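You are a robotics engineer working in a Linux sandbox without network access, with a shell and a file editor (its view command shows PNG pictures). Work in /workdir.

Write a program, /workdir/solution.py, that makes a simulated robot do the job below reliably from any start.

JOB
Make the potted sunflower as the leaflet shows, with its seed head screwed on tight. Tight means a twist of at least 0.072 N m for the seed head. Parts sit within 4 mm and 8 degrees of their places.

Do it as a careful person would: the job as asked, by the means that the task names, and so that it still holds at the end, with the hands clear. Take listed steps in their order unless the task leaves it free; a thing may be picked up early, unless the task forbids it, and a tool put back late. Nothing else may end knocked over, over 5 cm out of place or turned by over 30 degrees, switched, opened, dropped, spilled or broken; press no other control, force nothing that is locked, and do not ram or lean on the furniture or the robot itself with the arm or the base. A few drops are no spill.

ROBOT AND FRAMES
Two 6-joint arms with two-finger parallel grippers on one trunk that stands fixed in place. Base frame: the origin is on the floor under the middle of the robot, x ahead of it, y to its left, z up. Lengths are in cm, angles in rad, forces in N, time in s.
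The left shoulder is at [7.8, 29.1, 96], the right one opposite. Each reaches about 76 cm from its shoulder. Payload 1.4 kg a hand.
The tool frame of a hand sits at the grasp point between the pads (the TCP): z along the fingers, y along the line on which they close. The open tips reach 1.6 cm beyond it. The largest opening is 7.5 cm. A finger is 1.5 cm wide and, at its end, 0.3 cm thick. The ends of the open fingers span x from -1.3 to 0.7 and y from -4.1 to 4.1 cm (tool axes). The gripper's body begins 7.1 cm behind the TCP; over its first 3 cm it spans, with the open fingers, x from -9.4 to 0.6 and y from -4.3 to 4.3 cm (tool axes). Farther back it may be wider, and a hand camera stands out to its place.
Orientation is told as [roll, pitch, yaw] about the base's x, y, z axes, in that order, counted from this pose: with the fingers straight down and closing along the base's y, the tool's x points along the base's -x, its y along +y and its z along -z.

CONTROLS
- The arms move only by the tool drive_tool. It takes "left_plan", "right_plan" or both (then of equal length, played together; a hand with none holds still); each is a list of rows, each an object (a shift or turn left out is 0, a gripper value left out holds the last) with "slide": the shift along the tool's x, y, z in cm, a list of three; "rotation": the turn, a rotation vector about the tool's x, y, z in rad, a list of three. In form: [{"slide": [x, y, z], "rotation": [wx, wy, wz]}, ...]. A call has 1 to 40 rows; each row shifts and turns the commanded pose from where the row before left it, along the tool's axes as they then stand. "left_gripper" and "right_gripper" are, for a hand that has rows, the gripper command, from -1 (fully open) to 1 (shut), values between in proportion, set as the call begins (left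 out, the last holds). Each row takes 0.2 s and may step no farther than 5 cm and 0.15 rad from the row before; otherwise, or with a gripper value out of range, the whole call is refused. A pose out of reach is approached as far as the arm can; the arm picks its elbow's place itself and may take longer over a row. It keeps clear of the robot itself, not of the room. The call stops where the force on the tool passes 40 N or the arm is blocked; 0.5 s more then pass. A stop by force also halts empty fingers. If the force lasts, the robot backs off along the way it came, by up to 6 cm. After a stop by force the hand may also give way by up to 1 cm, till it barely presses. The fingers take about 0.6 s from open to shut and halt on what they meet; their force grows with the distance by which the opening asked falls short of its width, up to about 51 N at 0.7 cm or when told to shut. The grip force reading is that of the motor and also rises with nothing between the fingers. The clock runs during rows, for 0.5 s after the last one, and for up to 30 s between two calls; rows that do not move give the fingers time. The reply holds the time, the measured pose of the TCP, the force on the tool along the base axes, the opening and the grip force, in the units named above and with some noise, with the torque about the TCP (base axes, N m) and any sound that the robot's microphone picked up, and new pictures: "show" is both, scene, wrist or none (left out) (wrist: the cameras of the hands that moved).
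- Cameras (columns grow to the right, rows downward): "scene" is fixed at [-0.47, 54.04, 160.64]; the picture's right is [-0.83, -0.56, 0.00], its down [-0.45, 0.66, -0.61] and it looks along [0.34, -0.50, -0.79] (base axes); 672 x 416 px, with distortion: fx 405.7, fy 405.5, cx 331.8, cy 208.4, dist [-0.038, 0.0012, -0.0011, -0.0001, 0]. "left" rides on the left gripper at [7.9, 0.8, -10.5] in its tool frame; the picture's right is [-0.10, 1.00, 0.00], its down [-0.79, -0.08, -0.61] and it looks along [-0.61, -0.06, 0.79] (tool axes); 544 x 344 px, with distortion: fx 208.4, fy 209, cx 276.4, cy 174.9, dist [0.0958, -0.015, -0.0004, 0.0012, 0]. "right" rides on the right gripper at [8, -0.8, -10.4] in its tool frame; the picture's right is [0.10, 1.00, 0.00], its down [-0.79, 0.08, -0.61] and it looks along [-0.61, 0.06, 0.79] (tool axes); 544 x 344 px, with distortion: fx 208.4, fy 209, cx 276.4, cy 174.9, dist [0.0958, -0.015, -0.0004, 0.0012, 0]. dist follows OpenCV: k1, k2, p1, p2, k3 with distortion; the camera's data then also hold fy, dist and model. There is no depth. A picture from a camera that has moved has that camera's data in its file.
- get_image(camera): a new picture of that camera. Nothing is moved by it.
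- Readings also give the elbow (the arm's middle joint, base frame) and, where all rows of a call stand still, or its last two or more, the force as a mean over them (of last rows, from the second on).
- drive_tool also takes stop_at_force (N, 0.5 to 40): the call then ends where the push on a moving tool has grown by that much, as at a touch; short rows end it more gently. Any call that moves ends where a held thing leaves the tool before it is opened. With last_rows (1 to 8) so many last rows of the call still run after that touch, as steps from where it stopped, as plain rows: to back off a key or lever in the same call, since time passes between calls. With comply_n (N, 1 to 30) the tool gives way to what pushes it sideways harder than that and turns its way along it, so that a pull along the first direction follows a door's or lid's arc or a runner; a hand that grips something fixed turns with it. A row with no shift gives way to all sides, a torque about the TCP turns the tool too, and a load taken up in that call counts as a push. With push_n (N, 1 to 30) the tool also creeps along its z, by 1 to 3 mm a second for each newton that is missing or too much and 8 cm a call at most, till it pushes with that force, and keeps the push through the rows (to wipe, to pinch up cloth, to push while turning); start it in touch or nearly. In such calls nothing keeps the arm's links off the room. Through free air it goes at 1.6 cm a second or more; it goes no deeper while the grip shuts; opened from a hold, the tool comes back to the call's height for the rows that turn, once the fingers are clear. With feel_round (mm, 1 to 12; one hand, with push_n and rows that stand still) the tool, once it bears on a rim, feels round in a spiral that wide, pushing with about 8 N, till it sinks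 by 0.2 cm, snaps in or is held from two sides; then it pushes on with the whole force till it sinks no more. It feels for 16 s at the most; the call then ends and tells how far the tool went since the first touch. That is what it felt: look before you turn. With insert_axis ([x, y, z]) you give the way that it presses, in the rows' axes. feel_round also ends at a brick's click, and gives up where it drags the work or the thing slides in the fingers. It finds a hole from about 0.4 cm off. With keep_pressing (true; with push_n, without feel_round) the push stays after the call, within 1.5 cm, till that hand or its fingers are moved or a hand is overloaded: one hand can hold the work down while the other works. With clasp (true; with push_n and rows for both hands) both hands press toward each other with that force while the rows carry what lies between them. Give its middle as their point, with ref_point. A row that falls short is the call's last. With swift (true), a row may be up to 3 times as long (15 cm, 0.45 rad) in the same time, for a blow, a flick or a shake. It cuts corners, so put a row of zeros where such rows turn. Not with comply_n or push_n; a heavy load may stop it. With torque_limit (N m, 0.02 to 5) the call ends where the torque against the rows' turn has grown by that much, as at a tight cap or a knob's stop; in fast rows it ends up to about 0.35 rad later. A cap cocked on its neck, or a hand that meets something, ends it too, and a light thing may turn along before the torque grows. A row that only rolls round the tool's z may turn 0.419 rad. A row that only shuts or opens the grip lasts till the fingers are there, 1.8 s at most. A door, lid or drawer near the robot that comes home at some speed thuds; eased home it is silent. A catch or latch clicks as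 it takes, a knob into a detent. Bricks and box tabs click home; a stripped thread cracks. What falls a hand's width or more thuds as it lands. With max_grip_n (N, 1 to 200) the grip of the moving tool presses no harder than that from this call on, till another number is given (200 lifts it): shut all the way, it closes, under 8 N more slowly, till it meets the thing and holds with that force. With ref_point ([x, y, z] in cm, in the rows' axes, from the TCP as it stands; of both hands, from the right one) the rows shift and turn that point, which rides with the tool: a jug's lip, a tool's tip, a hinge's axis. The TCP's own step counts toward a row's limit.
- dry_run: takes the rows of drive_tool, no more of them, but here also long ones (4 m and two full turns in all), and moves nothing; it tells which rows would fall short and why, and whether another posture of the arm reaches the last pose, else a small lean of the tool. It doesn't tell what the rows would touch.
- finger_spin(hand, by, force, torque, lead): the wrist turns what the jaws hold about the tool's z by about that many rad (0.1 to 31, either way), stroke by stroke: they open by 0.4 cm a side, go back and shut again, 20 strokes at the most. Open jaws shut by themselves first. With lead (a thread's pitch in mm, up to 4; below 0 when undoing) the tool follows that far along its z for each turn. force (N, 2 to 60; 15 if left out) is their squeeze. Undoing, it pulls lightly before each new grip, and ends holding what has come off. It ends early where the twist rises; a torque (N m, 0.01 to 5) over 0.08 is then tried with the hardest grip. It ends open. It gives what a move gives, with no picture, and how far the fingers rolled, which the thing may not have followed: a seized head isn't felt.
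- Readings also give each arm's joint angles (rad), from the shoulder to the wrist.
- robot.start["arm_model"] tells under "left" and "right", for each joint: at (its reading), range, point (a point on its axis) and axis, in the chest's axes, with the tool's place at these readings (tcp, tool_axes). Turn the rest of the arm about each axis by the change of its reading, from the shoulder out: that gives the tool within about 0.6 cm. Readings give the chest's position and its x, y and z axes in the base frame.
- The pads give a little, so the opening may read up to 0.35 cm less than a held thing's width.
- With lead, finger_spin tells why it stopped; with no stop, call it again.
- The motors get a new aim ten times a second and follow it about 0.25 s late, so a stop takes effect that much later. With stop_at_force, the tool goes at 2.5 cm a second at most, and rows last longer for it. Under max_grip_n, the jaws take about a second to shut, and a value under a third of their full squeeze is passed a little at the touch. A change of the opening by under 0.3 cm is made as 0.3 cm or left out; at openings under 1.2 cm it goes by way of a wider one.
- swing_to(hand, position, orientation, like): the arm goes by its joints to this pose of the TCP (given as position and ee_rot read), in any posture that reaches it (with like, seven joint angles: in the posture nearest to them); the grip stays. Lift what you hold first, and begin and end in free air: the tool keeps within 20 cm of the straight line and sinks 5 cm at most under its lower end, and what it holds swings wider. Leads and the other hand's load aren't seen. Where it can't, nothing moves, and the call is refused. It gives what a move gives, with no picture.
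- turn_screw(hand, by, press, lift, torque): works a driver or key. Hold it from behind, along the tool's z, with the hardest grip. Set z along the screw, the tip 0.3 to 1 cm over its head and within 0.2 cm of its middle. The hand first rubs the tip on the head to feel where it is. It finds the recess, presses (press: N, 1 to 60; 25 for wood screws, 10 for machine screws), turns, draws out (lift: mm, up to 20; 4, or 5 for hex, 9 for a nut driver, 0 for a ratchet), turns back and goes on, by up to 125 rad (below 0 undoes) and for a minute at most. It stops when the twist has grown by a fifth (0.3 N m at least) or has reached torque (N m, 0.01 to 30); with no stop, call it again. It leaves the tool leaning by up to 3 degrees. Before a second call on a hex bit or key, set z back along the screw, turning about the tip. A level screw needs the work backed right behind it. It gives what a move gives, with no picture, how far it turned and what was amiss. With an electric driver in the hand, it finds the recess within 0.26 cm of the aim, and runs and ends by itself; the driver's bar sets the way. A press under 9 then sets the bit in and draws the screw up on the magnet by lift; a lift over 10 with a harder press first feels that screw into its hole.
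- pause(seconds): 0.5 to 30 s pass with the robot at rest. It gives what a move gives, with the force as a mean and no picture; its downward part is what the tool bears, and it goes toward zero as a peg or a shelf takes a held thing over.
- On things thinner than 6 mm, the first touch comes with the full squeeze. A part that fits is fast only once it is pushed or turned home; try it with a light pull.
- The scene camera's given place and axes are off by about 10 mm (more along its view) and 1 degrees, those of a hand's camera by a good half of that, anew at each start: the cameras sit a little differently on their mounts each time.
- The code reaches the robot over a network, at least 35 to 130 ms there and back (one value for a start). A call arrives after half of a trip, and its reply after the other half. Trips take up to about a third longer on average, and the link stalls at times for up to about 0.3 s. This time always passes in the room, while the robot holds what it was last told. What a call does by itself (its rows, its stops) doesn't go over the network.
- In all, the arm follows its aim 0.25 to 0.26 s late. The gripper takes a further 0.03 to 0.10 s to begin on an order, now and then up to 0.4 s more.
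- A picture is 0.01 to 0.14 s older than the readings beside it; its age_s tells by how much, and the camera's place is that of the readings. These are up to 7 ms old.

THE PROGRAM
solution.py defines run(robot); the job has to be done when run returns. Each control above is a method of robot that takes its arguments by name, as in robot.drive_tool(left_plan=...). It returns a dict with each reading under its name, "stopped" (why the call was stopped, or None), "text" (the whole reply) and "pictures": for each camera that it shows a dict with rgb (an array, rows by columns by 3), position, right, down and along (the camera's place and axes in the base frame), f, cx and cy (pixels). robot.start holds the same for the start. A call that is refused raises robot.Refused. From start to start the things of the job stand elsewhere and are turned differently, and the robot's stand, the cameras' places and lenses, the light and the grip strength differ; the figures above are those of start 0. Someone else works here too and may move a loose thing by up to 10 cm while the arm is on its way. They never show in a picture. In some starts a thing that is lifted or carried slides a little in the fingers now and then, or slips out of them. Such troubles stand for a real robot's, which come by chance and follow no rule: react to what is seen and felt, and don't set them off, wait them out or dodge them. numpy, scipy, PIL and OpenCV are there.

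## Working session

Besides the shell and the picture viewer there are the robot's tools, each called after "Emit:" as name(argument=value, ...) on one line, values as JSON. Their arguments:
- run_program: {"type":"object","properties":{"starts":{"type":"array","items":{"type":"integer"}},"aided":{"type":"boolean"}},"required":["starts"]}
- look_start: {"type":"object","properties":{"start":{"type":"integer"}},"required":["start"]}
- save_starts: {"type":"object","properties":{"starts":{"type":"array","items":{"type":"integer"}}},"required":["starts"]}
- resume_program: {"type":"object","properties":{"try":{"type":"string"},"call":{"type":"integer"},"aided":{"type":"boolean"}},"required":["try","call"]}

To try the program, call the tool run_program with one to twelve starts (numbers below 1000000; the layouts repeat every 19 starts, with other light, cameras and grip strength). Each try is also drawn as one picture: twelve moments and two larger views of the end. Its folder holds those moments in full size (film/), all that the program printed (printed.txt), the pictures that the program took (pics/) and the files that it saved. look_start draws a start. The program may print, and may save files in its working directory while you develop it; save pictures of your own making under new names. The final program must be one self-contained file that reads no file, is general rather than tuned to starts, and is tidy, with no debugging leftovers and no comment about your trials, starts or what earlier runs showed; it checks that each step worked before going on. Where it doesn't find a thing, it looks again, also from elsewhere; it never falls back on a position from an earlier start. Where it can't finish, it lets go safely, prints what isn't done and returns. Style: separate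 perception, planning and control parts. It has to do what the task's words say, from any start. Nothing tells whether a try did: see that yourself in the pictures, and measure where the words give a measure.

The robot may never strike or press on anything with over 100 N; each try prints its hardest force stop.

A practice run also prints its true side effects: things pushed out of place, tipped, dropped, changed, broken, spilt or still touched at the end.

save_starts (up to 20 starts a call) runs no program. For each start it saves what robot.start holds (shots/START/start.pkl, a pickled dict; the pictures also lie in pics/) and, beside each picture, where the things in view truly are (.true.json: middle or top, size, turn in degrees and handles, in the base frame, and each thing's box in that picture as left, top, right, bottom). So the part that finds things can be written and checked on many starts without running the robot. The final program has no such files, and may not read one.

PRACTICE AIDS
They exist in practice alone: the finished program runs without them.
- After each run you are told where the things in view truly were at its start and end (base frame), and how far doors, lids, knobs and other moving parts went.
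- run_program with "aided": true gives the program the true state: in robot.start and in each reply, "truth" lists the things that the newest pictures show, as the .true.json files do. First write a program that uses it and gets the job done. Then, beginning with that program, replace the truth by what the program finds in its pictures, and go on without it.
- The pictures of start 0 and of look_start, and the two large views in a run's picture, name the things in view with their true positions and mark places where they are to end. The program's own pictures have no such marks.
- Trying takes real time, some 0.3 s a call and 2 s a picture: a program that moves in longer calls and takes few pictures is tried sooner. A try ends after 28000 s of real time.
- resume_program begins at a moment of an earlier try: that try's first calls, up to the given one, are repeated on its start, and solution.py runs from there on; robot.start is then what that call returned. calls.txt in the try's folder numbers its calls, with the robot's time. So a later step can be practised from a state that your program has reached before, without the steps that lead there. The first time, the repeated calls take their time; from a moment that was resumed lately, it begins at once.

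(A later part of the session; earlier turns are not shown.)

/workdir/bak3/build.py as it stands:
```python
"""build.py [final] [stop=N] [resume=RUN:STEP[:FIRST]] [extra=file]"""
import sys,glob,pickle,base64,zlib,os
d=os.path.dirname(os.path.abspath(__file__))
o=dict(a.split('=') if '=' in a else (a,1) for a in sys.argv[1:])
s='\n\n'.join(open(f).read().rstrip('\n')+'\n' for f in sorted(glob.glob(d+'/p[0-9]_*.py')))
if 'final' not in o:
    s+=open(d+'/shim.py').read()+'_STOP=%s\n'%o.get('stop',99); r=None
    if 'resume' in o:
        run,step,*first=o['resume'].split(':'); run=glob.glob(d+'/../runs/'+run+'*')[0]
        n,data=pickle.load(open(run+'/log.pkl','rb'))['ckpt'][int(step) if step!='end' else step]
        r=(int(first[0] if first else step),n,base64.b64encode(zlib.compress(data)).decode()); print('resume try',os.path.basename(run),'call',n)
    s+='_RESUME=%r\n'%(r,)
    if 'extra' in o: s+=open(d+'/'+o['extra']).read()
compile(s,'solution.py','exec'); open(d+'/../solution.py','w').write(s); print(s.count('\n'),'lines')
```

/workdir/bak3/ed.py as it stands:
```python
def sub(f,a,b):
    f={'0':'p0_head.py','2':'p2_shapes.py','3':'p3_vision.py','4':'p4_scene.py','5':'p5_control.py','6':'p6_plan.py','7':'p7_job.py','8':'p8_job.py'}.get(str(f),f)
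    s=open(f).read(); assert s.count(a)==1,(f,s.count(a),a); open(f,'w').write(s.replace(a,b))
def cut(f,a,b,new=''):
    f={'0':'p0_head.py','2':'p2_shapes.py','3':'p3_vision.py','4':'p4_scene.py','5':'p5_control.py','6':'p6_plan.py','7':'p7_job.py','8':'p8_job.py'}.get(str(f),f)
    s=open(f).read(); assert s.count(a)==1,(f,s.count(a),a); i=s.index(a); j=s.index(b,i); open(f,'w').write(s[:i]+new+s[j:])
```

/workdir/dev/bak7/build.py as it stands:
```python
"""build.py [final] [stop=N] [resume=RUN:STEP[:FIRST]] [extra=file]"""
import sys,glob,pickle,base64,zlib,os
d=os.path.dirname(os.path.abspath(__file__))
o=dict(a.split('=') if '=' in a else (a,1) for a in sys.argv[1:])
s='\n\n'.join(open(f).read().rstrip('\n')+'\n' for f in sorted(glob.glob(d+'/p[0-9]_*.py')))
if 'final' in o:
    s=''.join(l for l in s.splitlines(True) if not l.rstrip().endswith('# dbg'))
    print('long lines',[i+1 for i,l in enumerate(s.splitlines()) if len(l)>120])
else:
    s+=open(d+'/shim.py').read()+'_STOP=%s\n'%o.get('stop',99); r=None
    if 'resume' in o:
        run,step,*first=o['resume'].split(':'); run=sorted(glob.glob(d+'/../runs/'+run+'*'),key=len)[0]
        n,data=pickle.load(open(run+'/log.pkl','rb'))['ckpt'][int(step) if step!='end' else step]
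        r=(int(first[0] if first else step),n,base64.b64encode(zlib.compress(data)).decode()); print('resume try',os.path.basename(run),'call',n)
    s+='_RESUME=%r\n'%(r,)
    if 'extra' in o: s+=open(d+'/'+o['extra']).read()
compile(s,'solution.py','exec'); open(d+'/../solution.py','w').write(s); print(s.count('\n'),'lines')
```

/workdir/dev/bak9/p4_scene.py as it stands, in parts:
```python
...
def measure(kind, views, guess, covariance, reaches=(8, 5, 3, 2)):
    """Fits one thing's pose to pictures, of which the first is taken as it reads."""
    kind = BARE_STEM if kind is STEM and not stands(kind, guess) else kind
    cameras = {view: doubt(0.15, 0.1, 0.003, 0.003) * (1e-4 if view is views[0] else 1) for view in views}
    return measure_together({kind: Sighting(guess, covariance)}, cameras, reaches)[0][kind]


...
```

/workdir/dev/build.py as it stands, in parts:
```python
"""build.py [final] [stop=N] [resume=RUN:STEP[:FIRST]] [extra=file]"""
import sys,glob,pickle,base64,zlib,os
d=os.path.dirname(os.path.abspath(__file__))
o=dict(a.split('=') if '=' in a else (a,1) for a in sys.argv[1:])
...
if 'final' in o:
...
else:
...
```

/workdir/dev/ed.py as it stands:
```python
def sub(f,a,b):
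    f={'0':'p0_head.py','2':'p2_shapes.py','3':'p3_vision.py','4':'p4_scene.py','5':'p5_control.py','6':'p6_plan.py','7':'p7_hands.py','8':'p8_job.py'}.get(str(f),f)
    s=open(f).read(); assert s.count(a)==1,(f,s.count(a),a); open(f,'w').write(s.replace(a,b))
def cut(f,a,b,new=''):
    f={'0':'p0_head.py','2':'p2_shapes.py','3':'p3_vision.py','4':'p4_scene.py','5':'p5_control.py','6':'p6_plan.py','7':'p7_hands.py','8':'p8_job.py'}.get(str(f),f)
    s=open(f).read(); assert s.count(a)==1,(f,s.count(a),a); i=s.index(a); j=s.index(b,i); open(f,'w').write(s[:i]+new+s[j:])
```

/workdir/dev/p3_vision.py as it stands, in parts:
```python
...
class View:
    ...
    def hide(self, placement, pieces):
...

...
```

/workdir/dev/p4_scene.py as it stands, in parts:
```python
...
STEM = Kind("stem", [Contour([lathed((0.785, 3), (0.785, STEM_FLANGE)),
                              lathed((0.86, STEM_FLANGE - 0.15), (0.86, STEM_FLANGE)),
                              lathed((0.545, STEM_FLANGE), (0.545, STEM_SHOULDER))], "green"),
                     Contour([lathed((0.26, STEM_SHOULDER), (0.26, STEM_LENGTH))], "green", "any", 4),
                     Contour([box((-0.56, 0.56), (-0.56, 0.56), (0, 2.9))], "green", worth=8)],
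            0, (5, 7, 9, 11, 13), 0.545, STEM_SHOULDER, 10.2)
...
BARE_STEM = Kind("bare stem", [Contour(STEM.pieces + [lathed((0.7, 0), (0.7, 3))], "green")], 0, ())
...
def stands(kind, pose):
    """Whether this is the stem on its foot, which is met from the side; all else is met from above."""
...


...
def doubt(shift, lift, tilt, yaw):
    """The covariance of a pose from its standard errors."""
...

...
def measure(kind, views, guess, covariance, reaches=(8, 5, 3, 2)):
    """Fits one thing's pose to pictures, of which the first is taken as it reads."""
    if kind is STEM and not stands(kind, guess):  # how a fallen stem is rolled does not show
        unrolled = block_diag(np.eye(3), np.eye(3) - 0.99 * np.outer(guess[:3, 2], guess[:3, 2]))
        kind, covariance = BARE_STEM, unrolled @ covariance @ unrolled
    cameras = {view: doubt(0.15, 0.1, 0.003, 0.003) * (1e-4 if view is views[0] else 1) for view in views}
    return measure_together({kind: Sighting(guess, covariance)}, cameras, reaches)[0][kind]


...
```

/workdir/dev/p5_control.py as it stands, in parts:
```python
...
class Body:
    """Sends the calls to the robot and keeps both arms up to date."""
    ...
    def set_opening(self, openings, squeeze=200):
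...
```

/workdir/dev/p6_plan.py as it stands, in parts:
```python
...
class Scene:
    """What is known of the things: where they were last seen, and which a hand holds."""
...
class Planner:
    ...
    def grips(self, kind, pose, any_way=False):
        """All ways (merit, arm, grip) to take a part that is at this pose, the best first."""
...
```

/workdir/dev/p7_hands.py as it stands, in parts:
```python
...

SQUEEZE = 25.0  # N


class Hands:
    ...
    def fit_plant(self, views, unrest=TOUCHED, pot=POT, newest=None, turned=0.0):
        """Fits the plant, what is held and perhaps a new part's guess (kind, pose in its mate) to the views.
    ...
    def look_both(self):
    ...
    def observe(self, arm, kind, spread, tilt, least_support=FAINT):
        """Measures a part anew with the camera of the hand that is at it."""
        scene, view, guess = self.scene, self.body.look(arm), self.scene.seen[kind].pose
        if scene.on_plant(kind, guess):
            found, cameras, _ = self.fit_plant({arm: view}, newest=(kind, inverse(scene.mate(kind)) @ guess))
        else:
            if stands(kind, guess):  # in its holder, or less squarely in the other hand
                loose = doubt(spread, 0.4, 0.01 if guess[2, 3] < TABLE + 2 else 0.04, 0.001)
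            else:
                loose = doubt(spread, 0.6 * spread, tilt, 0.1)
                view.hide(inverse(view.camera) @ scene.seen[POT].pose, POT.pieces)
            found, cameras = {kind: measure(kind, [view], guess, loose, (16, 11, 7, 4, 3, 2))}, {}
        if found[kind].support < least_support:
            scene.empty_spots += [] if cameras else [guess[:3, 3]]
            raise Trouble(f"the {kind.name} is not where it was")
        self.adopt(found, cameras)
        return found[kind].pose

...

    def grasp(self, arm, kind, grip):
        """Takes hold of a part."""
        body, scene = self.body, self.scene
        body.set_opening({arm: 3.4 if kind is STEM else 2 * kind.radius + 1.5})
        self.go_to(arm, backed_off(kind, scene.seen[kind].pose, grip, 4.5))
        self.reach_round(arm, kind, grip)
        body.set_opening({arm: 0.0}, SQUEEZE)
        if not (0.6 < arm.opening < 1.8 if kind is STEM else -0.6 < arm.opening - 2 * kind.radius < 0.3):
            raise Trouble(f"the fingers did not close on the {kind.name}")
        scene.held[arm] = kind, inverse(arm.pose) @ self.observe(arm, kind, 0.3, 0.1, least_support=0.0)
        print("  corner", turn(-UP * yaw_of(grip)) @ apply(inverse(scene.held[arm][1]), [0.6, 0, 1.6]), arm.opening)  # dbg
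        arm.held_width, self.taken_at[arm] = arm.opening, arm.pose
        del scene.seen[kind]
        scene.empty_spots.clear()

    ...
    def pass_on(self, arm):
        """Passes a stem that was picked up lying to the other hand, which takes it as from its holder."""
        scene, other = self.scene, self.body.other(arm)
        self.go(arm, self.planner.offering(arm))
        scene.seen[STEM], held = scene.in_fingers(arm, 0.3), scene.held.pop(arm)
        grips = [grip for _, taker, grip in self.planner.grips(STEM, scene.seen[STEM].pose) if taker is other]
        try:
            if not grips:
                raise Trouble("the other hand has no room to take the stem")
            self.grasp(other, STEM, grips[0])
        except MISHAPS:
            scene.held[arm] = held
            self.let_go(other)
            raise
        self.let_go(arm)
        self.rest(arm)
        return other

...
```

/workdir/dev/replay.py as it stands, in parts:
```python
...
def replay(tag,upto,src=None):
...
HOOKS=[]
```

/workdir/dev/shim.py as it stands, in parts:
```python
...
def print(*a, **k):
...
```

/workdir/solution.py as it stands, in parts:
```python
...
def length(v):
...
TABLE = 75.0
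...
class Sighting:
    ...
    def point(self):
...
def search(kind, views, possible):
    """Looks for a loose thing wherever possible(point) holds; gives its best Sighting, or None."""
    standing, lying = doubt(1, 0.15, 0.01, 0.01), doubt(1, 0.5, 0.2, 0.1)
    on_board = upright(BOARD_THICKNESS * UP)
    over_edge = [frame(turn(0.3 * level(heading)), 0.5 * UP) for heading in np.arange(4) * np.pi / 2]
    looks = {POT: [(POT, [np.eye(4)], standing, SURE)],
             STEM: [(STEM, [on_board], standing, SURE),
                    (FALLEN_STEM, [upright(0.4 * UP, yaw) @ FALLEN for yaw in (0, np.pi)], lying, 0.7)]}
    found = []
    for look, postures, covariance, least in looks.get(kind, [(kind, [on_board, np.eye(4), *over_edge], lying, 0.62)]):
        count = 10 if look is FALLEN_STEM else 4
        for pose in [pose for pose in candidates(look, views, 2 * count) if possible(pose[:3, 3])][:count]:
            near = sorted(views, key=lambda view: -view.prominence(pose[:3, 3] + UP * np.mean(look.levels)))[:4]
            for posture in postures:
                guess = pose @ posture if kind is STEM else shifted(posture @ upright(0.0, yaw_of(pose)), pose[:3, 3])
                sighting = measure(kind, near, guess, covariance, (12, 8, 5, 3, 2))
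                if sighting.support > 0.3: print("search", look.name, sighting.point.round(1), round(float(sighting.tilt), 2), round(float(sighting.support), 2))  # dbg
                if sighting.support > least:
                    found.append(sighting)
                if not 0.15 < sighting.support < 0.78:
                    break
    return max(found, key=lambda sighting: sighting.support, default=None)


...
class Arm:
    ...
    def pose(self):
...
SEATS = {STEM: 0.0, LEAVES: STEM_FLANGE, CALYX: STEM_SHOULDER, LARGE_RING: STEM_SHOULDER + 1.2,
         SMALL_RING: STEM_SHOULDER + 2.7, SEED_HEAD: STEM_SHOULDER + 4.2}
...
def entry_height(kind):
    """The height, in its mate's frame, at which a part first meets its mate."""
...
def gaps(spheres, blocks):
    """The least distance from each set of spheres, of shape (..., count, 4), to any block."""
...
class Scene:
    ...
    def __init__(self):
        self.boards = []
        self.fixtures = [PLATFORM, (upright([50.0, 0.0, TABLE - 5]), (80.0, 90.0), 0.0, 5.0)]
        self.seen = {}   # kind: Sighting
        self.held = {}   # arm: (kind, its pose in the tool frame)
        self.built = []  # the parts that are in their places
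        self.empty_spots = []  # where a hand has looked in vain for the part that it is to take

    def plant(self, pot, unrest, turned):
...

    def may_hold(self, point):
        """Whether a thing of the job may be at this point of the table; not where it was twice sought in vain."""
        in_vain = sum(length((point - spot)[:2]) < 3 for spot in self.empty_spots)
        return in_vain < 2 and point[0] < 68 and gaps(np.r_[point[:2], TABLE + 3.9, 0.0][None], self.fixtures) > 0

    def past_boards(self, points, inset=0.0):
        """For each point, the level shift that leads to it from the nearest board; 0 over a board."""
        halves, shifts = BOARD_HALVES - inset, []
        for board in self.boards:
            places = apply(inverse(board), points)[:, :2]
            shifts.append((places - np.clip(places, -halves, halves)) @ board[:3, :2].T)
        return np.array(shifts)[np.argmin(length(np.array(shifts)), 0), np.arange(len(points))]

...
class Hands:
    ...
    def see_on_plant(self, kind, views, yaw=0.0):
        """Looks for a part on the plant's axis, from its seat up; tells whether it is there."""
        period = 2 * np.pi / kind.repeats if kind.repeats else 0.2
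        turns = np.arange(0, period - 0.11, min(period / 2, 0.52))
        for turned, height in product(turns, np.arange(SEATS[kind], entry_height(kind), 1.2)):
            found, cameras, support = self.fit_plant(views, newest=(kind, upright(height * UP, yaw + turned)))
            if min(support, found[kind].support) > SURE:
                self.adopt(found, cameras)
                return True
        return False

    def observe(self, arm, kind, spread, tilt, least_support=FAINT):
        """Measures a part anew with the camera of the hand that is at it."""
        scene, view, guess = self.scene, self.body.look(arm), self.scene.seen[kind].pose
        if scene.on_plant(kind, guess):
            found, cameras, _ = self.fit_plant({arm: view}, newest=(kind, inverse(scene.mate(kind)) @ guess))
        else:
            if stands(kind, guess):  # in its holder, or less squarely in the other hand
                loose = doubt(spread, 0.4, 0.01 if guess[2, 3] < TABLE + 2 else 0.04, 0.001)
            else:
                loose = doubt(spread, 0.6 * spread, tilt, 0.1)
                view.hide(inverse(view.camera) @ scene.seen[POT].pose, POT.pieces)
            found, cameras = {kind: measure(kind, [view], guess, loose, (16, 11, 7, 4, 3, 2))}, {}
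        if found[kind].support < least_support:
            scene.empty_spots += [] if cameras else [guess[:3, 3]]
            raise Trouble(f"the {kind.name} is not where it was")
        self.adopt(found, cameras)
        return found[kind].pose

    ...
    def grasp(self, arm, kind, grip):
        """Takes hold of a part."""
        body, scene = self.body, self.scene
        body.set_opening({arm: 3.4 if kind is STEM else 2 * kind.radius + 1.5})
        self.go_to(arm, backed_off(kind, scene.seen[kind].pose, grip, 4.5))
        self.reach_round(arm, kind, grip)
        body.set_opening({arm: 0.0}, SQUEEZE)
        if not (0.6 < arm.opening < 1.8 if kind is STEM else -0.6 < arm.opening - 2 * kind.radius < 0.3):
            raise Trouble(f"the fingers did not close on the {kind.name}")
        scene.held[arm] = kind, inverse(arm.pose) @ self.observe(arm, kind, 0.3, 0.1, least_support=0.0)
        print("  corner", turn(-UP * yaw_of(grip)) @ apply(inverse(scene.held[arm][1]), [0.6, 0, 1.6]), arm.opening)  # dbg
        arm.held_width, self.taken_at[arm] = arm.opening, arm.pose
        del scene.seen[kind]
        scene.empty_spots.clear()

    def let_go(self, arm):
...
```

```bash
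cd /workdir/dev; cat > /tmp/rp2.py <<'E'
import sys; sys.path.insert(0,'/workdir/dev')
import replay as rp, numpy as np
def hook(G):
    Job=G['Job']; old=Job.sight
    def sight(self,*a,**k):
        if sys._getframe(1).f_code.co_name=='take_stock':
            kind=sys._getframe(1).f_locals['kind']; views=self.look_both(); k['views']=views
            if kind not in self.scene.built and not self.scene.held:
                period=2*np.pi/kind.repeats if kind.repeats else 0.2; res=[]
                for t in np.arange(0,period-0.11,min(period/2,0.52))[:2]:
                    for h in np.arange(G['SEATS'][kind],G['entry_height'](kind),1.2)[:3]:
                        f,c,s=self.fit_plant(views,newest=(kind,G['upright'](h*G['UP'],t))); res.append((round(float(s),2),round(float(f[kind].support),2)))
                sys.stderr.write('%d %s %s\n'%(self.body.robot.n,kind.name,res))
        return old(self,*a,**k)
    Job.sight=sight
rp.HOOKS.append(hook)
rp.replay(sys.argv[1],int(sys.argv[2]))
E
(timeout 280 python3 /tmp/rp2.py 048_start320 720 2>&1 >/dev/null | cut -c1-200) & (timeout 280 python3 /tmp/rp2.py 047_start314 520 2>&1 >/dev/null | cut -c1-200 | sed 's/^/   314: /') ; wait
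```

```text
   314: 108 leaf pair [(0.4, 0.05), (0.38, 0.05), (0.42, 0.05), (0.41, 0.05), (0.4, 0.04), (0.4, 0.01)]
   314: 204 calyx [(0.43, 0.04), (0.42, 0.0), (0.43, 0.0), (0.45, 0.04), (0.41, 0.02), (0.44, 0.01)]
91 stem [(0.83, 0.92), (0.83, 0.92), (0.6, 0.53)]
197 leaf pair [(0.75, 0.74), (0.32, 0.18), (0.19, 0.02), (0.25, 0.08), (0.25, 0.13), (0.18, 0.04)]
253 leaf pair [(0.77, 0.76), (0.36, 0.17), (0.21, 0.03), (0.26, 0.08), (0.27, 0.12), (0.21, 0.04)]
316 calyx [(0.47, 0.3), (0.5, 0.27), (0.49, 0.17), (0.74, 0.77), (0.75, 0.76), (0.36, 0.02)]
414 large petal ring [(0.42, 0.21), (0.42, 0.33), (0.24, 0.03), (0.79, 0.86), (0.51, 0.48), (0.23, 0.02)]
456 large petal ring [(0.42, 0.2), (0.27, 0.12), (0.23, 0.02), (0.79, 0.87), (0.64, 0.73), (0.23, 0.02)]
498 large petal ring [(0.49, 0.53), (0.44, 0.2), (0.26, 0.04), (0.79, 0.84), (0.77, 0.8), (0.25, 0.03)]
540 large petal ring [(0.45, 0.23), (0.57, 0.62), (0.24, 0.03), (0.79, 0.85), (0.73, 0.78), (0.24, 0.02)]
625 small petal ring [(0.77, 0.82), (0.66, 0.62), (0.36, 0.02), (0.76, 0.82), (0.64, 0.56), (0.36, 0.03)]
716 seed head [(0.78, 0.78)]
```

```bash
cd /workdir/dev; cat > /tmp/e55.py <<'E'
import sys; sys.path.insert(0,'/workdir/dev')
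from ed import *
sub(6,'''        self.empty_spots = []  # where a hand has looked in vain for the part that it is to take
''','''        self.misses = []  # (kind, point) where a hand has come for a part and not seen it
''')
cut(6,'''    def may_hold(self, point):''','''    def past_boards''','''    def may_hold(self, kind, point):
        """Whether this thing may be at this point of the table; not where it was twice sought in vain."""
        misses = sum(missed is kind and length((point - spot)[:2]) < 3 for missed, spot in self.misses)
        return misses < 2 and point[0] < 68 and gaps(np.r_[point[:2], TABLE + 3.9, 0.0][None], self.fixtures) > 0

''')
sub(7,'''            scene.empty_spots += [] if cameras else [guess[:3, 3]]
''','''            scene.misses.append((kind, guess[:3, 3]))
''')
sub(7,'''        scene.empty_spots.clear()
''','')
sub(8,'scene.empty_spots.clear()','scene.misses.clear()')
sub(4,'wherever possible(point) holds','wherever possible(kind, point) holds')
sub(4,'if possible(pose[:3, 3])]','if possible(kind, pose[:3, 3])]')
sub(7,'for turned, height in product(turns, np.arange(SEATS[kind], entry_height(kind), 1.2)):','for height, turned in product(np.arange(SEATS[kind], entry_height(kind), 1.2), turns):')
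E
python3 /tmp/e55.py; grep -n "may_hold\|misses" p*.py; python3 build.py final; python3 -m pyflakes ../solution.py 2>&1 | head; sed -n '1,75p' ../solution.py
```

```text
p6_plan.py:123:        self.misses = []  # (kind, point) where a hand has come for a part and not seen it
p6_plan.py:183:    def may_hold(self, kind, point):
p6_plan.py:185:        misses = sum(missed is kind and length((point - spot)[:2]) < 3 for missed, spot in self.misses)
p6_plan.py:186:        return misses < 2 and point[0] < 68 and gaps(np.r_[point[:2], TABLE + 3.9, 0.0][None], self.fixtures) > 0
p7_hands.py:113:            scene.misses.append((kind, guess[:3, 3]))
p8_job.py:40:        boards, pot = calibrate_arms(arms, views), search(POT, views, scene.may_hold)
p8_job.py:68:        sighting = search(kind, views, scene.may_hold)
p8_job.py:132:            scene.misses.clear()
long lines []
2173 lines
python3.13: No module named pyflakes
"""Builds the potted sunflower: stem, leaf pair, calyx, large ring, small ring, seed head.

Lengths are in cm and angles in rad, in the robot's base frame.  The file's parts are geometry,
shapes, perception (pictures to poses), control (moving the arms), planning (poses that are in
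reach and clear of things) and the job itself.
"""
from dataclasses import dataclass
from functools import partial
from itertools import product

import cv2
import numpy as np
from scipy.linalg import block_diag
from scipy.spatial.distance import cdist
from scipy.spatial.transform import Rotation


class Trouble(Exception):
    """A step of the job went wrong."""


MISHAPS = (Trouble, ValueError, cv2.error)  # the last two come from fits and plans that have nothing to go on


# =============================================================================== geometry

UP = np.array([0.0, 0.0, 1.0])
FINGERS_DOWN = np.diag([-1.0, 1.0, -1.0])


def length(v):
    return np.linalg.norm(v, axis=-1)


def unit(v):
    v = np.asarray(v, float)
    return v / np.maximum(length(v), 1e-12)[..., None]


def wrap(angle, period=2 * np.pi):
    return (angle + period / 2) % period - period / 2


def level(heading):
    """The horizontal unit vector(s) with this heading."""
    return np.stack([np.cos(heading), np.sin(heading), np.zeros_like(heading)], axis=-1)


def heading_of(v):
    return np.arctan2(v[..., 1], v[..., 0])


def yaw_of(pose):
    return heading_of(pose[..., :3, 0])


def angle_between(a, b):
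    return np.arctan2(length(np.cross(a, b)), np.sum(np.multiply(a, b), axis=-1))


def turn(vector):
    return Rotation.from_rotvec(vector).as_matrix()


def turn_vector(matrix):
    return Rotation.from_matrix(matrix.reshape(-1, 3, 3)).as_rotvec().reshape(matrix.shape[:-1])


def turn_onto(a, b):
    """The smallest rotation that takes direction a to direction b."""
    return turn(unit(np.cross(a, b)) * angle_between(a, b))


def frame(rotation=np.eye(3), origin=(0.0, 0.0, 0.0)):
    """A 4 x 4 pose from its axes and origin."""
```

```bash
cd /workdir/dev; cat > x_alarm2.py <<'E'
Scene.misses=[]
_seated=Job.seated; _ALARM={}
def _seated2(self,kind):
    r=_seated(self,kind)
    if r and kind not in self.scene.built:
        _ALARM[kind]=_ALARM.get(kind,0)+1
        if _ALARM[kind]==1: self.scene.seen.pop(kind)
        if _ALARM[kind]<=3: print('  ! TEST ALARM',kind.name,self.body.robot.n); return False
    return r
Job.seated=_seated2
E
python3 build.py resume=048_start321:6 extra=x_alarm2.py stop=7
```

```text
resume try 048_start321 call 542
2292 lines
```

Emit:
resume_program(try="048_start321", call=542, aided=true)

```text
start 321: the program ran to its end; ended at 1283 s after 145 calls; force stops 0; side effects: none; picture: runs/049_start321/film.png
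truly, at the start (base frame, cm): plaster-filled flower pot middle [61.9, 6.1, 79.4], turned 27.0 degrees; sunflower stem middle [52.6, -31.6, 85.6], turned -86.0 degrees; leaf pair middle [39.9, -31.3, 76.9], turned -102.0 degrees; calyx middle [37.8, 32.7, 76.2], turned 50.0 degrees; large petal ring middle [51.7, 38.1, 76.7], turned -164.0 degrees; small petal ring middle [53.3, -20.3, 76.6], turned 89.0 degrees; seed head middle [55.1, 22.7, 76.7], turned -17.0 degrees; stem board middle [47.5, -23.0, 76.7], turned -86.0 degrees; petal board middle [47.7, 29.6, 75.7], turned -93.0 degrees; glue gun plug middle [35.8, -50.0, 60.0], turned -90.0 degrees
truly, at the end (base frame, cm): plaster-filled flower pot middle [42.5, -0.3, 79.4], turned 27.0 degrees; sunflower stem middle [42.4, -0.2, 90.4], turned -66.0 degrees; leaf pair middle [42.4, -0.3, 90.2], turned -75.0 degrees; calyx middle [42.4, -0.2, 95.7], turned -49.0 degrees; large petal ring middle [42.4, -0.3, 97.1], turned 140.0 degrees; small petal ring middle [42.4, -0.2, 98.6], turned 103.0 degrees; seed head middle [42.4, -0.2, 100.5], turned -141.0 degrees; petal board middle [47.7, 29.6, 75.7], turned -93.0 degrees; stem board middle [47.5, -22.9, 76.7], turned -86.0 degrees
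  ! TEST ALARM seed head 580
Mishap: the seed head is not seen on its seat.
Mishap: the seed head is not where it was.
Mishap: the seed head is not where it was.
  ! TEST ALARM seed head 647
  ! TEST ALARM seed head 668
Mishap: the seed head is not seen on its seat.
END ['step 6 done: call 687 clock [1283.1] cpu 20'] []
```

```bash
cd /workdir/dev; python3 build.py stop=2 extra=x_drop3.py
```

```text
2311 lines
```

```bash
cd /workdir/dev; mkdir -p bak11; cp p*.py bak11/; cat x_drop3.py > x_drop5.py; cat >> x_drop5.py <<'E'
_look3=Body.look
def _look4(self,arm):
    if self.robot.n>440: raise RuntimeError('test time is up')
    return _look3(self,arm)
Body.look=_look4
E
python3 build.py stop=2 extra=x_drop5.py
```

```text
2316 lines
```

Emit:
run_program(starts=[302,308,322,323,324,325,326,327], aided=true)

```text
start 302: the program ran to its end; ended at 559 s after 376 calls; force stops 0; side effects: none; picture: runs/050_start302/film.png
truly, at the start (base frame, cm): plaster-filled flower pot middle [61.9, 6.1, 79.4], turned 27.0 degrees; sunflower stem middle [52.6, -31.6, 85.6], turned -86.0 degrees; leaf pair middle [39.9, -31.3, 76.9], turned -102.0 degrees; calyx middle [37.8, 32.7, 76.2], turned 50.0 degrees; large petal ring middle [51.7, 38.1, 76.7], turned -164.0 degrees; small petal ring middle [53.3, -20.3, 76.6], turned 89.0 degrees; seed head middle [55.1, 22.7, 76.7], turned -17.0 degrees; petal board middle [47.7, 29.6, 75.7], turned -93.0 degrees; stem board middle [47.5, -23.0, 76.7], turned -86.0 degrees; glue gun plug middle [35.8, -50.0, 60.0], turned -90.0 degrees; green floral tape roll middle [66.0, 44.5, 75.6], turned -90.0 degrees
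truly, at the end (base frame, cm): plaster-filled flower pot middle [42.4, 0.3, 79.4], turned 31.0 degrees; sunflower stem middle [42.4, 0.3, 90.4], turned -60.0 degrees; leaf pair middle [40.0, -31.3, 76.9], turned -102.0 degrees; calyx middle [37.8, 32.7, 76.2], turned 50.0 degrees; large petal ring middle [51.7, 38.1, 76.7], turned -164.0 degrees; small petal ring middle [54.1, -20.0, 76.6], turned 106.0 degrees; seed head middle [55.1, 22.7, 76.7], turned -17.0 degrees; petal board middle [47.7, 29.6, 75.7], turned -93.0 degrees; stem board middle [47.6, -23.0, 76.7], turned -87.0 degrees
  ! TEST DROP stem 50 3 [ 50.95 -29.15  80.28]
Mishap: a part slipped out of the right hand.
Mishap: the right arm has no room where it is needed.
Mishap: the stem could not be lined up.
Mishap: a pose is out of the right arm's reach.
END ['step 1 done: call 376 clock [559.4] cpu 16'] []

start 308: the program ran to its end; ended at 759 s after 451 calls; force stops 0; side effects: none; picture: runs/050_start308/film.png
truly, at the start (base frame, cm): plaster-filled flower pot middle [38.2, 4.3, 79.4], turned -103.0 degrees; sunflower stem middle [40.5, -28.5, 85.6], turned -88.0 degrees; leaf pair middle [22.4, -10.5, 76.1], turned 99.0 degrees; calyx middle [40.0, 18.4, 76.4], turned -16.0 degrees; large petal ring middle [37.0, 42.7, 76.6], turned 92.0 degrees; small petal ring middle [36.3, -19.3, 76.6], turned 11.0 degrees; seed head middle [23.9, 36.0, 76.5], turned 95.0 degrees; stem board middle [35.7, -19.6, 76.7], turned -88.0 degrees; tan rubber band middle [60.1, -45.1, 75.1]; white stamen bunch middle [64.9, -42.7, 75.7], turned -90.0 degrees; green pipe cleaner middle [72.6, -33.2, 75.3]; green stem wire middle [63.9, -48.1, 75.1], turned -90.0 degrees;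 small lilac petal middle [69.5, -36.2, 76.3], turned -90.0 degrees; petal board middle [34.6, 31.0, 75.7], turned -89.0 degrees; large lilac petal middle [71.2, -45.7, 76.6], turned -91.0 degrees; lilac offcut middle [75.8, -31.5, 75.5], turned -90.0 degrees
truly, at the end (base frame, cm): plaster-filled flower pot middle [38.2, 4.3, 79.4], turned -103.0 degrees; sunflower stem middle [38.2, 31.7, 76.6], turned -35.0 degrees; leaf pair middle [22.4, -10.5, 76.1], turned 99.0 degrees; calyx middle [40.0, 18.4, 76.4], turned -16.0 degrees; large petal ring middle [37.0, 42.7, 76.6], turned 92.0 degrees; small petal ring middle [36.7, -19.5, 76.6], turned 12.0 degrees; seed head middle [23.9, 36.0, 76.5], turned 95.0 degrees; petal board middle [34.6, 31.0, 75.7], turned -89.0 degrees; stem board middle [35.7, -19.7, 76.7], turned -88.0 degrees; green floral tape roll middle [51.0, 44.5, 75.6], turned -90.0 degrees; spare glue stick middle [47.5, 57.0, 75.3], turned -86.0 degrees; pliers middle [54.8, 54.8, 75.8], turned -80.0 degrees; tan rubber band middle [60.1, -45.1, 75.1]
  ! TEST DROP stem 42 3 [ 40.38 -26.51  80.86]
Mishap: a part slipped out of the right hand.
Mishap: the fingers could not be brought round the stem.
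Mishap: the fingers could not be brought round the stem.
Mishap: the fingers could not be brought round the stem.
Mishap: the fingers could not be brought round the stem.
Mishap: the fingers could not be brought round the stem.
END RuntimeError: test time is up ['ution.py", line 1567, in sight', 'n.py", line 1563, in look_both', 'tion.py", line 2314, in _look4']
END ['step 0 done: call 23 clock [28.9] cpu 9'] []

start 322: the program ran to its end; ended at 336 s after 216 calls; force stops 0; side effects: none; picture: runs/050_start322/film.png
truly, at the start (base frame, cm): plaster-filled flower pot middle [49.2, 1.8, 79.4], turned 170.0 degrees; sunflower stem middle [43.7, -33.1, 85.6], turned -82.0 degrees; leaf pair middle [32.4, -36.6, 76.9], turned -48.0 degrees; calyx middle [31.3, 10.5, 76.0], turned 29.0 degrees; large petal ring middle [35.1, 40.0, 76.4], turned 107.0 degrees; small petal ring middle [47.5, -15.3, 76.3], turned -68.0 degrees; seed head middle [31.6, 22.6, 76.7], turned 24.0 degrees; petal board middle [37.3, 25.4, 75.7], turned -91.0 degrees; stem board middle [38.0, -24.9, 76.7], turned -82.0 degrees; glue gun plug middle [25.8, -55.0, 60.0], turned -90.0 degrees; green floral tape roll middle [56.0, 39.5, 75.6], turned -90.0 degrees; tan rubber band middle [65.1, -50.1, 75.1]
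truly, at the end (base frame, cm): plaster-filled flower pot middle [40.6, -0.1, 79.4], turned 171.0 degrees; sunflower stem middle [40.6, -0.1, 90.4], turned 80.0 degrees; leaf pair middle [32.4, -36.6, 76.9], turned -48.0 degrees; large petal ring middle [35.1, 40.0, 76.4], turned 107.0 degrees; small petal ring middle [47.5, -15.3, 76.3], turned -68.0 degrees; seed head middle [31.6, 22.6, 76.7], turned 24.0 degrees; stem board middle [38.0, -24.9, 76.7], turned -82.0 degrees; petal board middle [37.3, 25.4, 75.7], turned -91.0 degrees; green floral tape roll middle [56.0, 39.5, 75.6], turned -90.0 degrees; spare glue stick middle [52.5, 52.0, 75.3], turned -86.0 degrees
  ! TEST DROP stem 50 1 [ 43.26 -32.27  80.62]
Mishap: a part slipped out of the right hand.
END ['step 1 done: call 216 clock [336.0] cpu 11'] []

start 323: the program ran to its end; ended at 615 s after 453 calls; force stops 0; side effects: none; picture: runs/050_start323/film.png
truly, at the start (base frame, cm): plaster-filled flower pot middle [53.8, 5.6, 79.4], turned 78.0 degrees; sunflower stem middle [49.2, -27.7, 85.6], turned -81.0 degrees; leaf pair middle [41.5, -31.4, 76.9], turned -75.0 degrees; calyx middle [46.3, 27.9, 76.4], turned -73.0 degrees; large petal ring middle [33.9, 37.6, 76.6], turned 8.0 degrees; small petal ring middle [42.6, -14.9, 76.6], turned 26.0 degrees; seed head middle [33.6, 19.8, 76.7], turned 76.0 degrees; petal board middle [40.9, 30.8, 75.7], turned -92.0 degrees; stem board middle [43.3, -19.5, 76.7], turned -81.0 degrees; glue gun plug middle [30.8, -50.0, 60.0], turned -90.0 degrees
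truly, at the end (base frame, cm): plaster-filled flower pot middle [39.7, 1.5, 79.4], turned 79.0 degrees; sunflower stem middle [51.5, -8.9, 76.5], turned -69.0 degrees; leaf pair middle [41.5, -31.4, 76.9], turned -75.0 degrees; calyx middle [46.3, 27.9, 76.4], turned -73.0 degrees; large petal ring middle [33.9, 37.6, 76.6], turned 8.0 degrees; small petal ring middle [42.1, -15.9, 76.6], turned 36.0 degrees; seed head middle [33.6, 19.8, 76.7], turned 76.0 degrees; petal board middle [40.9, 30.8, 75.7], turned -92.0 degrees; stem board middle [43.3, -19.5, 76.7], turned -81.0 degrees
  ! TEST DROP stem 50 4 [ 48.61 -25.04  80.82]
Mishap: a part slipped out of the right hand.
Mishap: the plant, or what is held, is not where it should be.
END RuntimeError: test time is up ['ution.py", line 1567, in sight', 'n.py", line 1563, in look_both', 'tion.py", line 2314, in _look4']
END ['step 0 done: call 22 clock [28.5] cpu 10'] []

start 324: the program ran to its end; ended at 643 s after 276 calls; force stops 0; side effects: none; picture: runs/050_start324/film.png
truly, at the start (base frame, cm): plaster-filled flower pot middle [55.5, 7.5, 79.4], turned 14.0 degrees; sunflower stem middle [54.0, -25.0, 85.6], turned -87.0 degrees; leaf pair middle [39.2, -27.3, 76.7], turned -59.0 degrees; calyx middle [37.2, 34.0, 76.2], turned 30.0 degrees; large petal ring middle [50.3, 32.1, 76.7], turned 103.0 degrees; small petal ring middle [53.9, -18.3, 76.6], turned 0.0 degrees; seed head middle [37.2, 18.7, 76.6], turned -43.0 degrees; petal board middle [47.3, 30.4, 75.7], turned -90.0 degrees; glue gun plug middle [35.8, -50.0, 60.0], turned -90.0 degrees; stem board middle [49.1, -16.3, 76.7], turned -87.0 degrees
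truly, at the end (base frame, cm): plaster-filled flower pot middle [43.0, 3.5, 79.4], turned 16.0 degrees; sunflower stem middle [47.4, -12.0, 76.6], turned -22.0 degrees; leaf pair middle [39.2, -27.3, 76.7], turned -59.0 degrees; calyx middle [37.2, 34.0, 76.2], turned 30.0 degrees; large petal ring middle [50.3, 32.1, 76.7], turned 103.0 degrees; small petal ring middle [56.1, -17.0, 76.6], turned -24.0 degrees; seed head middle [37.2, 18.7, 76.6], turned -43.0 degrees; petal board middle [47.3, 30.4, 75.7], turned -90.0 degrees; stem board middle [49.1, -16.3, 76.7], turned -87.0 degrees
  ! TEST DROP stem 50 4 [ 51.95 -21.34  80.86]
Mishap: a part slipped out of the right hand.
Mishap: a pose is out of the right arm's reach.
Mishap: the fingers could not be brought round the stem.
Mishap: neither hand can take the stem to its seat.
Mishap: neither hand can take the stem to its seat.
Mishap: neither hand can take the stem to its seat.
Mishap: neither hand can take the stem to its seat.
Mishap: neither hand can take the stem to its seat.
Mishap: neither hand can take the stem to its seat.
Mishap: neither hand can take the stem to its seat.
END <run_path>.Trouble: it kept going wrong with the stem ['olution.py", line 2269, in run', 'ion.py", line 2162, in persist']
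END ['step 0 done: call 22 clock [27.7] cpu 10'] []

start 325: the program ran to its end; ended at 585 s after 267 calls; force stops 0; side effects: none; picture: runs/050_start325/film.png
truly, at the start (base frame, cm): plaster-filled flower pot middle [42.7, -10.3, 79.4], turned -105.0 degrees; sunflower stem middle [37.7, -43.9, 85.6], turned -102.0 degrees; leaf pair middle [27.6, -27.8, 76.9], turned 61.0 degrees; calyx middle [37.1, 10.6, 76.4], turned -87.0 degrees; large petal ring middle [34.5, 30.5, 76.6], turned -123.0 degrees; small petal ring middle [42.2, -36.3, 76.6], turned 1.0 degrees; seed head middle [27.9, 3.7, 76.4], turned -139.0 degrees; petal board middle [32.2, 18.9, 75.7], turned -87.0 degrees; stem board middle [35.1, -34.2, 76.7], turned -102.0 degrees; sunflower leaflet middle [63.3, -9.9, 87.0], turned -86.0 degrees; green floral tape roll middle [51.0, 29.5, 75.6], turned -90.0 degrees
truly, at the end (base frame, cm): plaster-filled flower pot middle [34.5, -6.2, 79.4], turned -105.0 degrees; sunflower stem middle [34.5, -6.2, 90.4], turned 75.0 degrees; leaf pair middle [27.6, -27.8, 76.9], turned 61.0 degrees; calyx middle [37.1, 10.6, 76.4], turned -87.0 degrees; small petal ring middle [42.6, -35.9, 76.6], turned 8.0 degrees; seed head middle [27.9, 3.7, 76.4], turned -139.0 degrees; stem board middle [35.1, -34.2, 76.7], turned -102.0 degrees; petal board middle [32.2, 18.9, 75.7], turned -87.0 degrees; spare glue stick middle [47.5, 42.0, 75.3], turned -86.0 degrees; pliers middle [54.8, 39.8, 75.8], turned -80.0 degrees
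  ! TEST DROP stem 50 3 [ 37.37 -41.87  80.76]
Mishap: a part slipped out of the right hand.
Mishap: the stem is not where it was.
Mishap: the stem is not where it was.
Mishap: the stem is not where it was.
Mishap: the fingers did not close on the stem.
END ['step 1 done: call 267 clock [585.2] cpu 13'] []

start 326: the program ran to its end; ended at 523 s after 432 calls; force stops 0; side effects: none; picture: runs/050_start326/film.png
truly, at the start (base frame, cm): plaster-filled flower pot middle [50.0, -3.7, 79.4], turned 121.0 degrees; sunflower stem middle [48.1, -41.5, 85.6], turned -100.0 degrees; leaf pair middle [38.6, -22.7, 76.9], turned -123.0 degrees; calyx middle [48.7, 16.0, 76.4], turned -82.0 degrees; large petal ring middle [35.3, 31.3, 76.6], turned -159.0 degrees; small petal ring middle [52.9, -28.2, 76.6], turned 168.0 degrees; seed head middle [35.2, 17.4, 76.7], turned 108.0 degrees; petal board middle [43.1, 23.8, 75.7], turned -82.0 degrees; stem board middle [45.3, -31.8, 76.7], turned -100.0 degrees; glue gun plug middle [30.8, -60.0, 60.0], turned -90.0 degrees; green floral tape roll middle [61.0, 34.5, 75.6], turned -90.0 degrees
truly, at the end (base frame, cm): plaster-filled flower pot middle [41.1, -0.7, 79.4], turned 122.0 degrees; sunflower stem middle [41.1, -0.7, 90.4], turned -146.0 degrees; leaf pair middle [38.6, -22.7, 76.9], turned -123.0 degrees; calyx middle [48.7, 16.0, 76.4], turned -82.0 degrees; large petal ring middle [35.3, 31.3, 76.6], turned -159.0 degrees; small petal ring middle [53.1, -28.6, 76.6], turned 162.0 degrees; seed head middle [35.2, 17.4, 76.7], turned 108.0 degrees; petal board middle [43.1, 23.8, 75.7], turned -82.0 degrees; stem board middle [45.3, -31.8, 76.7], turned -100.0 degrees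; spare glue stick middle [57.5, 47.0, 75.3], turned -86.0 degrees; green floral tape roll middle [61.0, 34.5, 75.6], turned -90.0 degrees
  ! TEST DROP stem 50 2 [ 48.29 -39.9   80.76]
Mishap: a part slipped out of the right hand.
END ['step 1 done: call 432 clock [522.6] cpu 19'] []

start 327: the program ran to its end; ended at 300 s after 186 calls; force stops 0; side effects: none; picture: runs/050_start327/film.png
truly, at the start (base frame, cm): plaster-filled flower pot middle [38.2, 4.3, 79.4], turned -103.0 degrees; sunflower stem middle [40.5, -28.5, 85.6], turned -88.0 degrees; leaf pair middle [22.4, -10.5, 76.1], turned 99.0 degrees; calyx middle [40.0, 18.4, 76.4], turned -16.0 degrees; large petal ring middle [37.0, 42.7, 76.6], turned 92.0 degrees; small petal ring middle [36.3, -19.3, 76.6], turned 11.0 degrees; seed head middle [23.9, 36.0, 76.5], turned 95.0 degrees; stem board middle [35.7, -19.6, 76.7], turned -88.0 degrees; tan rubber band middle [60.1, -45.1, 75.1]; white stamen bunch middle [64.9, -42.7, 75.7], turned -90.0 degrees; green stem wire middle [63.9, -48.1, 75.1], turned -90.0 degrees; green pipe cleaner middle [72.6, -33.2, 75.3]; small lilac petal middle [69.5, -36.2, 76.3], turned -90.0 degrees; large lilac petal middle [71.2, -45.7, 76.6], turned -91.0 degrees; petal board middle [34.6, 31.0, 75.7], turned -89.0 degrees; lilac offcut middle [75.8, -31.5, 75.5], turned -90.0 degrees
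truly, at the end (base frame, cm): plaster-filled flower pot middle [38.2, 4.3, 79.4], turned -103.0 degrees; sunflower stem middle [38.2, 4.3, 90.4], turned -13.0 degrees; leaf pair middle [22.4, -10.5, 76.1], turned 99.0 degrees; calyx middle [40.0, 18.4, 76.4], turned -16.0 degrees; large petal ring middle [37.0, 42.7, 76.6], turned 92.0 degrees; small petal ring middle [36.3, -19.3, 76.6], turned 11.0 degrees; seed head middle [23.9, 36.0, 76.5], turned 95.0 degrees; petal board middle [34.6, 31.0, 75.7], turned -89.0 degrees; stem board middle [35.7, -19.6, 76.7], turned -88.0 degrees; green floral tape roll middle [51.0, 44.5, 75.6], turned -90.0 degrees; spare glue stick middle [47.5, 57.0, 75.3], turned -86.0 degrees; pliers middle [54.8, 54.8, 75.8], turned -80.0 degrees; tan rubber band middle [60.1, -45.1, 75.1]
  ! TEST DROP stem 42 1 [ 40.07 -27.74  80.89]
Mishap: a part slipped out of the right hand.
END ['step 1 done: call 186 clock [300.5] cpu 11'] []
```

```bash
cd /workdir/dev; echo == 308; grep -v "^search\|^fingers" ../runs/050_start308/out.txt | sed -n '/TEST DROP/,$p' | cut -c1-100 | sed -n '3,22p;36,52p'; echo == 324;  grep -v "^search pot\|^fingers" ../runs/050_start324/out.txt | sed -n '/TEST DROP/,$p' | cut -c1-100 | head -42; echo == 323; grep -v "^search\|^fingers\|^line" ../runs/050_start323/out.txt | sed -n '/TEST DROP/,$p' | cut -c1-100 | head -30
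```

```text
== 308
aside stem right -inf 2.32463275892457 [ 26.98 -19.19  76.6 ] [0.62 0.79 0.  ]
line 69 [1.94 0.64] 4.34 [-0.01 -0.   -0.01]
line side 71 [-0.51 -0.24  1.67]
line side 73 [0.43 0.57 1.16]
line side 75 [0.26 0.07 1.34]
line side 77 [ 0.05 -0.17  0.34]
line side 79 [0.07 0.12 0.33]
  pick 6 [0.1  0.29 0.34] [1.  1.  8.3]
  corner [ 0.   -0.11  3.12] 1.59
take stem right 5.4 1.4
line 94 [1.65 0.78] 4.92 [-0.01  0.02  0.01]
line 96 [ 0.25 -0.03] 1.46 [ 0.04 -0.04 -0.01]
line 98 [0.52 0.2 ] 1.13 [ 0.06 -0.06 -0.01]
line 100 [ 0.12 -0.03] 1.42 [ 0.07 -0.06 -0.  ]
line 102 [0.18 0.02] 1.07 [ 0.1  -0.09 -0.01]
line 105 [0.11 0.18] 1.24 [ 0.11 -0.08 -0.01]
line 107 [0.23 0.17] 1.41 [ 0.11 -0.09 -0.  ]
line 110 [0.2  0.14] 1.03 [ 0.14 -0.12 -0.01]
line 112 [0.45 0.2 ] 1.46 [ 0.   -0.01  0.  ]
line 114 [0.46 0.21] 1.02 [-0.01 -0.01  0.  ]
line 178 [0.07 0.16] 1.25 [ 0.06 -0.06 -0.01]
line 180 [ 0. -0.] 1.17 [ 0.09 -0.08 -0.01]
line bears 183 [-0.25 -0.82  1.22] [-0.7  1.6 11.2]
line 185 [0.63 0.4 ] 2.13 [ 0.14 -0.13 -0.01]
line 187 [0.8  0.42] 1.8 [-0.04  0.03  0.01]
line 189 [-0.48 -0.42] 1.73 [ 0.03 -0.02 -0.01]
line 191 [0.36 0.22] 1.54 [-0.02  0.01  0.  ]
Mishap: the fingers could not be brought round the stem.
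take stem right 5.6 1.4
line 217 [2.25 1.34] 4.82 [-0.03  0.02  0.  ]
line 219 [ 0.1  -0.07] 1.57 [ 0.02 -0.01 -0.01]
line 221 [0.16 0.01] 1.04 [ 0.06 -0.06 -0.01]
line 224 [0.2  0.09] 1.13 [ 0.1  -0.08 -0.01]
line 227 [-0.05 -0.1 ] 1.02 [ 0.15 -0.12 -0.01]
line 229 [0.46 0.26] 1.38 [ 0.02 -0.02  0.  ]
line 231 [ 0.08 -0.  ] 1.43 [ 0.03 -0.02 -0.01]
line 234 [0.14 0.07] 1.03 [ 0.05 -0.05 -0.01]
== 324
  ! TEST DROP stem 50 4 [ 51.95 -21.34  80.86]
Mishap: a part slipped out of the right hand.
search fallen stem [ 43.5 -19.   76.8] 1.62 0.95
search fallen stem [36.6 29.8 77. ] 2.12 0.36
search fallen stem [ 43.6 -19.2  76.6] 1.56 0.89
take stem right 4.6 1.4
line 77 [0.66 0.29] 5.33 [-0.04  0.03  0.02]
Mishap: a pose is out of the right arm's reach.
search fallen stem [ 43.5 -19.   76.7] 1.63 0.93
search fallen stem [36.6 29.7 77.2] 2.1 0.32
search fallen stem [ 43.6 -19.1  76.6] 1.53 0.83
aside stem right -inf 2.8141849425097627 [ 41.95 -20.52  76.6 ] [ 0.51  0.86 -0.  ]
line 98 [0.39 0.21] 5.1 [ 0.03 -0.    0.01]
line 100 [ 0.14 -0.06] 1.78 [ 0.03 -0.   -0.01]
line 102 [0.14 0.05] 0.81 [ 0.04 -0.03 -0.02]
line 106 [-0.04 -0.04] 0.76 [ 0.04 -0.02 -0.03]
  pick 4 [-0.03 -0.07  0.07] [-1.  -1.5  1.2]
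  corner [ 0.09 -0.07  5.48] 1.57
take stem right 5.5 1.4
line 121 [1.21 0.33] 5.53 [-0.05  0.03 -0.01]
line 123 [-0.32  0.03] 1.66 [ 0.02 -0.   -0.  ]
line 126 [-0.22  0.08] 0.78 [ 0.08 -0.06 -0.  ]
line 129 [0.14 0.13] 1.03 [ 0.12 -0.1  -0.01]
line 131 [0.53 0.32] 1.1 [ 0.03 -0.03 -0.  ]
line 133 [ 0.21 -0.02] 1.5 [ 0.03 -0.02 -0.01]
line 136 [0.33 0.07] 0.9 [ 0.05 -0.05 -0.  ]
line 138 [ 0.02 -0.07] 0.85 [ 0.08 -0.05 -0.01]
line 141 [ 0.05 -0.04] 0.9 [ 0.09 -0.06 -0.01]
line bears 144 [-0.19 -0.37  0.92] [-1.9 -0.3  5.3]
line 146 [0.67 0.23] 1.97 [ 0.11 -0.08 -0.01]
line 148 [0.4  0.15] 1.68 [-0.02  0.01  0.  ]
line 151 [0.43 0.17] 0.98 [-0.04  0.01  0.  ]
line 157 [0.13 0.05] 0.92 [-0.04  0.02  0.  ]
Mishap: the fingers could not be brought round the stem.
search fallen stem [50.2 -8.  75.9] 1.51 0.85
search fallen stem [ 47.5 -12.5  76.2] 1.57 0.59
search fallen stem [ 40.9 -25.4  75.6] 1.48 0.48
search fallen stem [ 46.8 -15.3  75.9] 1.48 0.32
search fallen stem [ 37.5 -26.1  76.8] 1.65 0.31
Mishap: neither hand can take the stem to its seat.
search fallen stem [50.2 -8.  76. ] 1.51 0.82
search fallen stem [ 47.5 -12.5  76.3] 1.56 0.61
== 323
  ! TEST DROP stem 50 4 [ 48.61 -25.04  80.82]
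Mishap: a part slipped out of the right hand.
take stem right 2.6 1.4
  pick 2 [ 0.01 -0.02  0.21] [ 0.4 -0.6  0.2]
  corner [0.03 0.02 3.46] 1.57
  pick 2 [-0.01 -0.06 -0.18] [-2.4  0.4 -1.2]
  corner [-0.16 -0.03 10.09] 0.99
dip 2.500000000000001 [-0.24  0.04  2.67] [-3.2  0.9  5.4]
dip 2.500000000000001 [-0.08 -0.08  2.83] [-4.   1.7  5.2]
dip 2.500000000000001 [-0.07  0.    2.73] [-3.9  1.8  6.2]
dip 2.500000000000001 [-0.07 -0.02  2.51] [-2.7  2.2  4.7]
dip 2.500000000000001 [ 0.11 -0.02  2.63] [-2.   3.2  5.8]
dip 2.500000000000001 [0.07 0.07 2.65] [-3.9  3.3  4.8]
dip 2.500000000000001 [0.1  0.06 2.69] [-1.8  1.9  4.8]
dip 2.500000000000001 [0.08 0.15 2.65] [-2.4  2.5  4.7]
dip 2.500000000000001 [ 0.29 -0.74  2.86] [-2.5  2.6  5.2]
dip 2.500000000000001 [ 0.09 -1.16  3.14] [-3.5  2.6  5.9]
dip 2.500000000000001 [0.34 0.1  2.32] [-2.1  3.5  5.5]
  wide 378 0.0 0.0
Mishap: the plant, or what is held, is not where it should be.
Traceback (most recent call last):
  File "solution.py", line 2269, in run
    t = _time.process_time(); step()
                              ~~~~^^
  File "solution.py", line 2159, in persist
    return step(kind)
  File "solution.py", line 2089, in add
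    self.plant_stem(arm) if kind is STEM else self.thread_on(arm, kind)
    ~~~~~~~~~~~~~~~^^^^^
  File "solution.py", line 2035, in plant_stem
```

```bash
cd /workdir/dev; cat > /tmp/e56.py <<'E'
import sys; sys.path.insert(0,'/workdir/dev')
from ed import *
cut(4,'''    if kind is STEM and not stands(kind, guess):  # how a fallen''','''    cameras = {view: doubt(0.15''','''    kind = BARE_STEM if kind is STEM and not stands(kind, guess) else kind
''')
sub(7,'''            if stands(kind, guess):  # in its holder, or less squarely in the other hand
                loose = doubt(spread, 0.4, 0.01 if guess[2, 3] < TABLE + 2 else 0.04, 0.001)
            else:
                loose = doubt(spread, 0.6 * spread, tilt, 0.1)
                view.hide(''','''            if stands(kind, guess):  # in its holder, or less squarely in the other hand
                loose = doubt(spread, 0.4, 0.01 if guess[2, 3] < TABLE + 2 else 0.04, 0.001)
            else:  # one picture tells little of a fallen stem's height and slope
                loose = doubt(spread, 0.06, 0.005, 0.1) if kind is STEM else doubt(spread, 0.6 * spread, tilt, 0.1)
                view.hide(''')
sub(7,'SQUEEZE = 25.0  # N\n','SQUEEZE, FIRM_SQUEEZE = 25.0, 48.0  # N\n')
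sub(7,'def grasp(self, arm, kind, grip):','def grasp(self, arm, kind, grip, squeeze=SQUEEZE):')
sub(7,'body.set_opening({arm: 0.0}, SQUEEZE)','body.set_opening({arm: 0.0}, squeeze)')
sub(7,'self.grasp(other, STEM, grips[0])','self.grasp(other, STEM, grips[0], FIRM_SQUEEZE)  # it must not turn while its foot seeks the hole')
E
python3 /tmp/e56.py; python3 build.py stop=2 extra=x_drop5.py
```

```text
2314 lines
```

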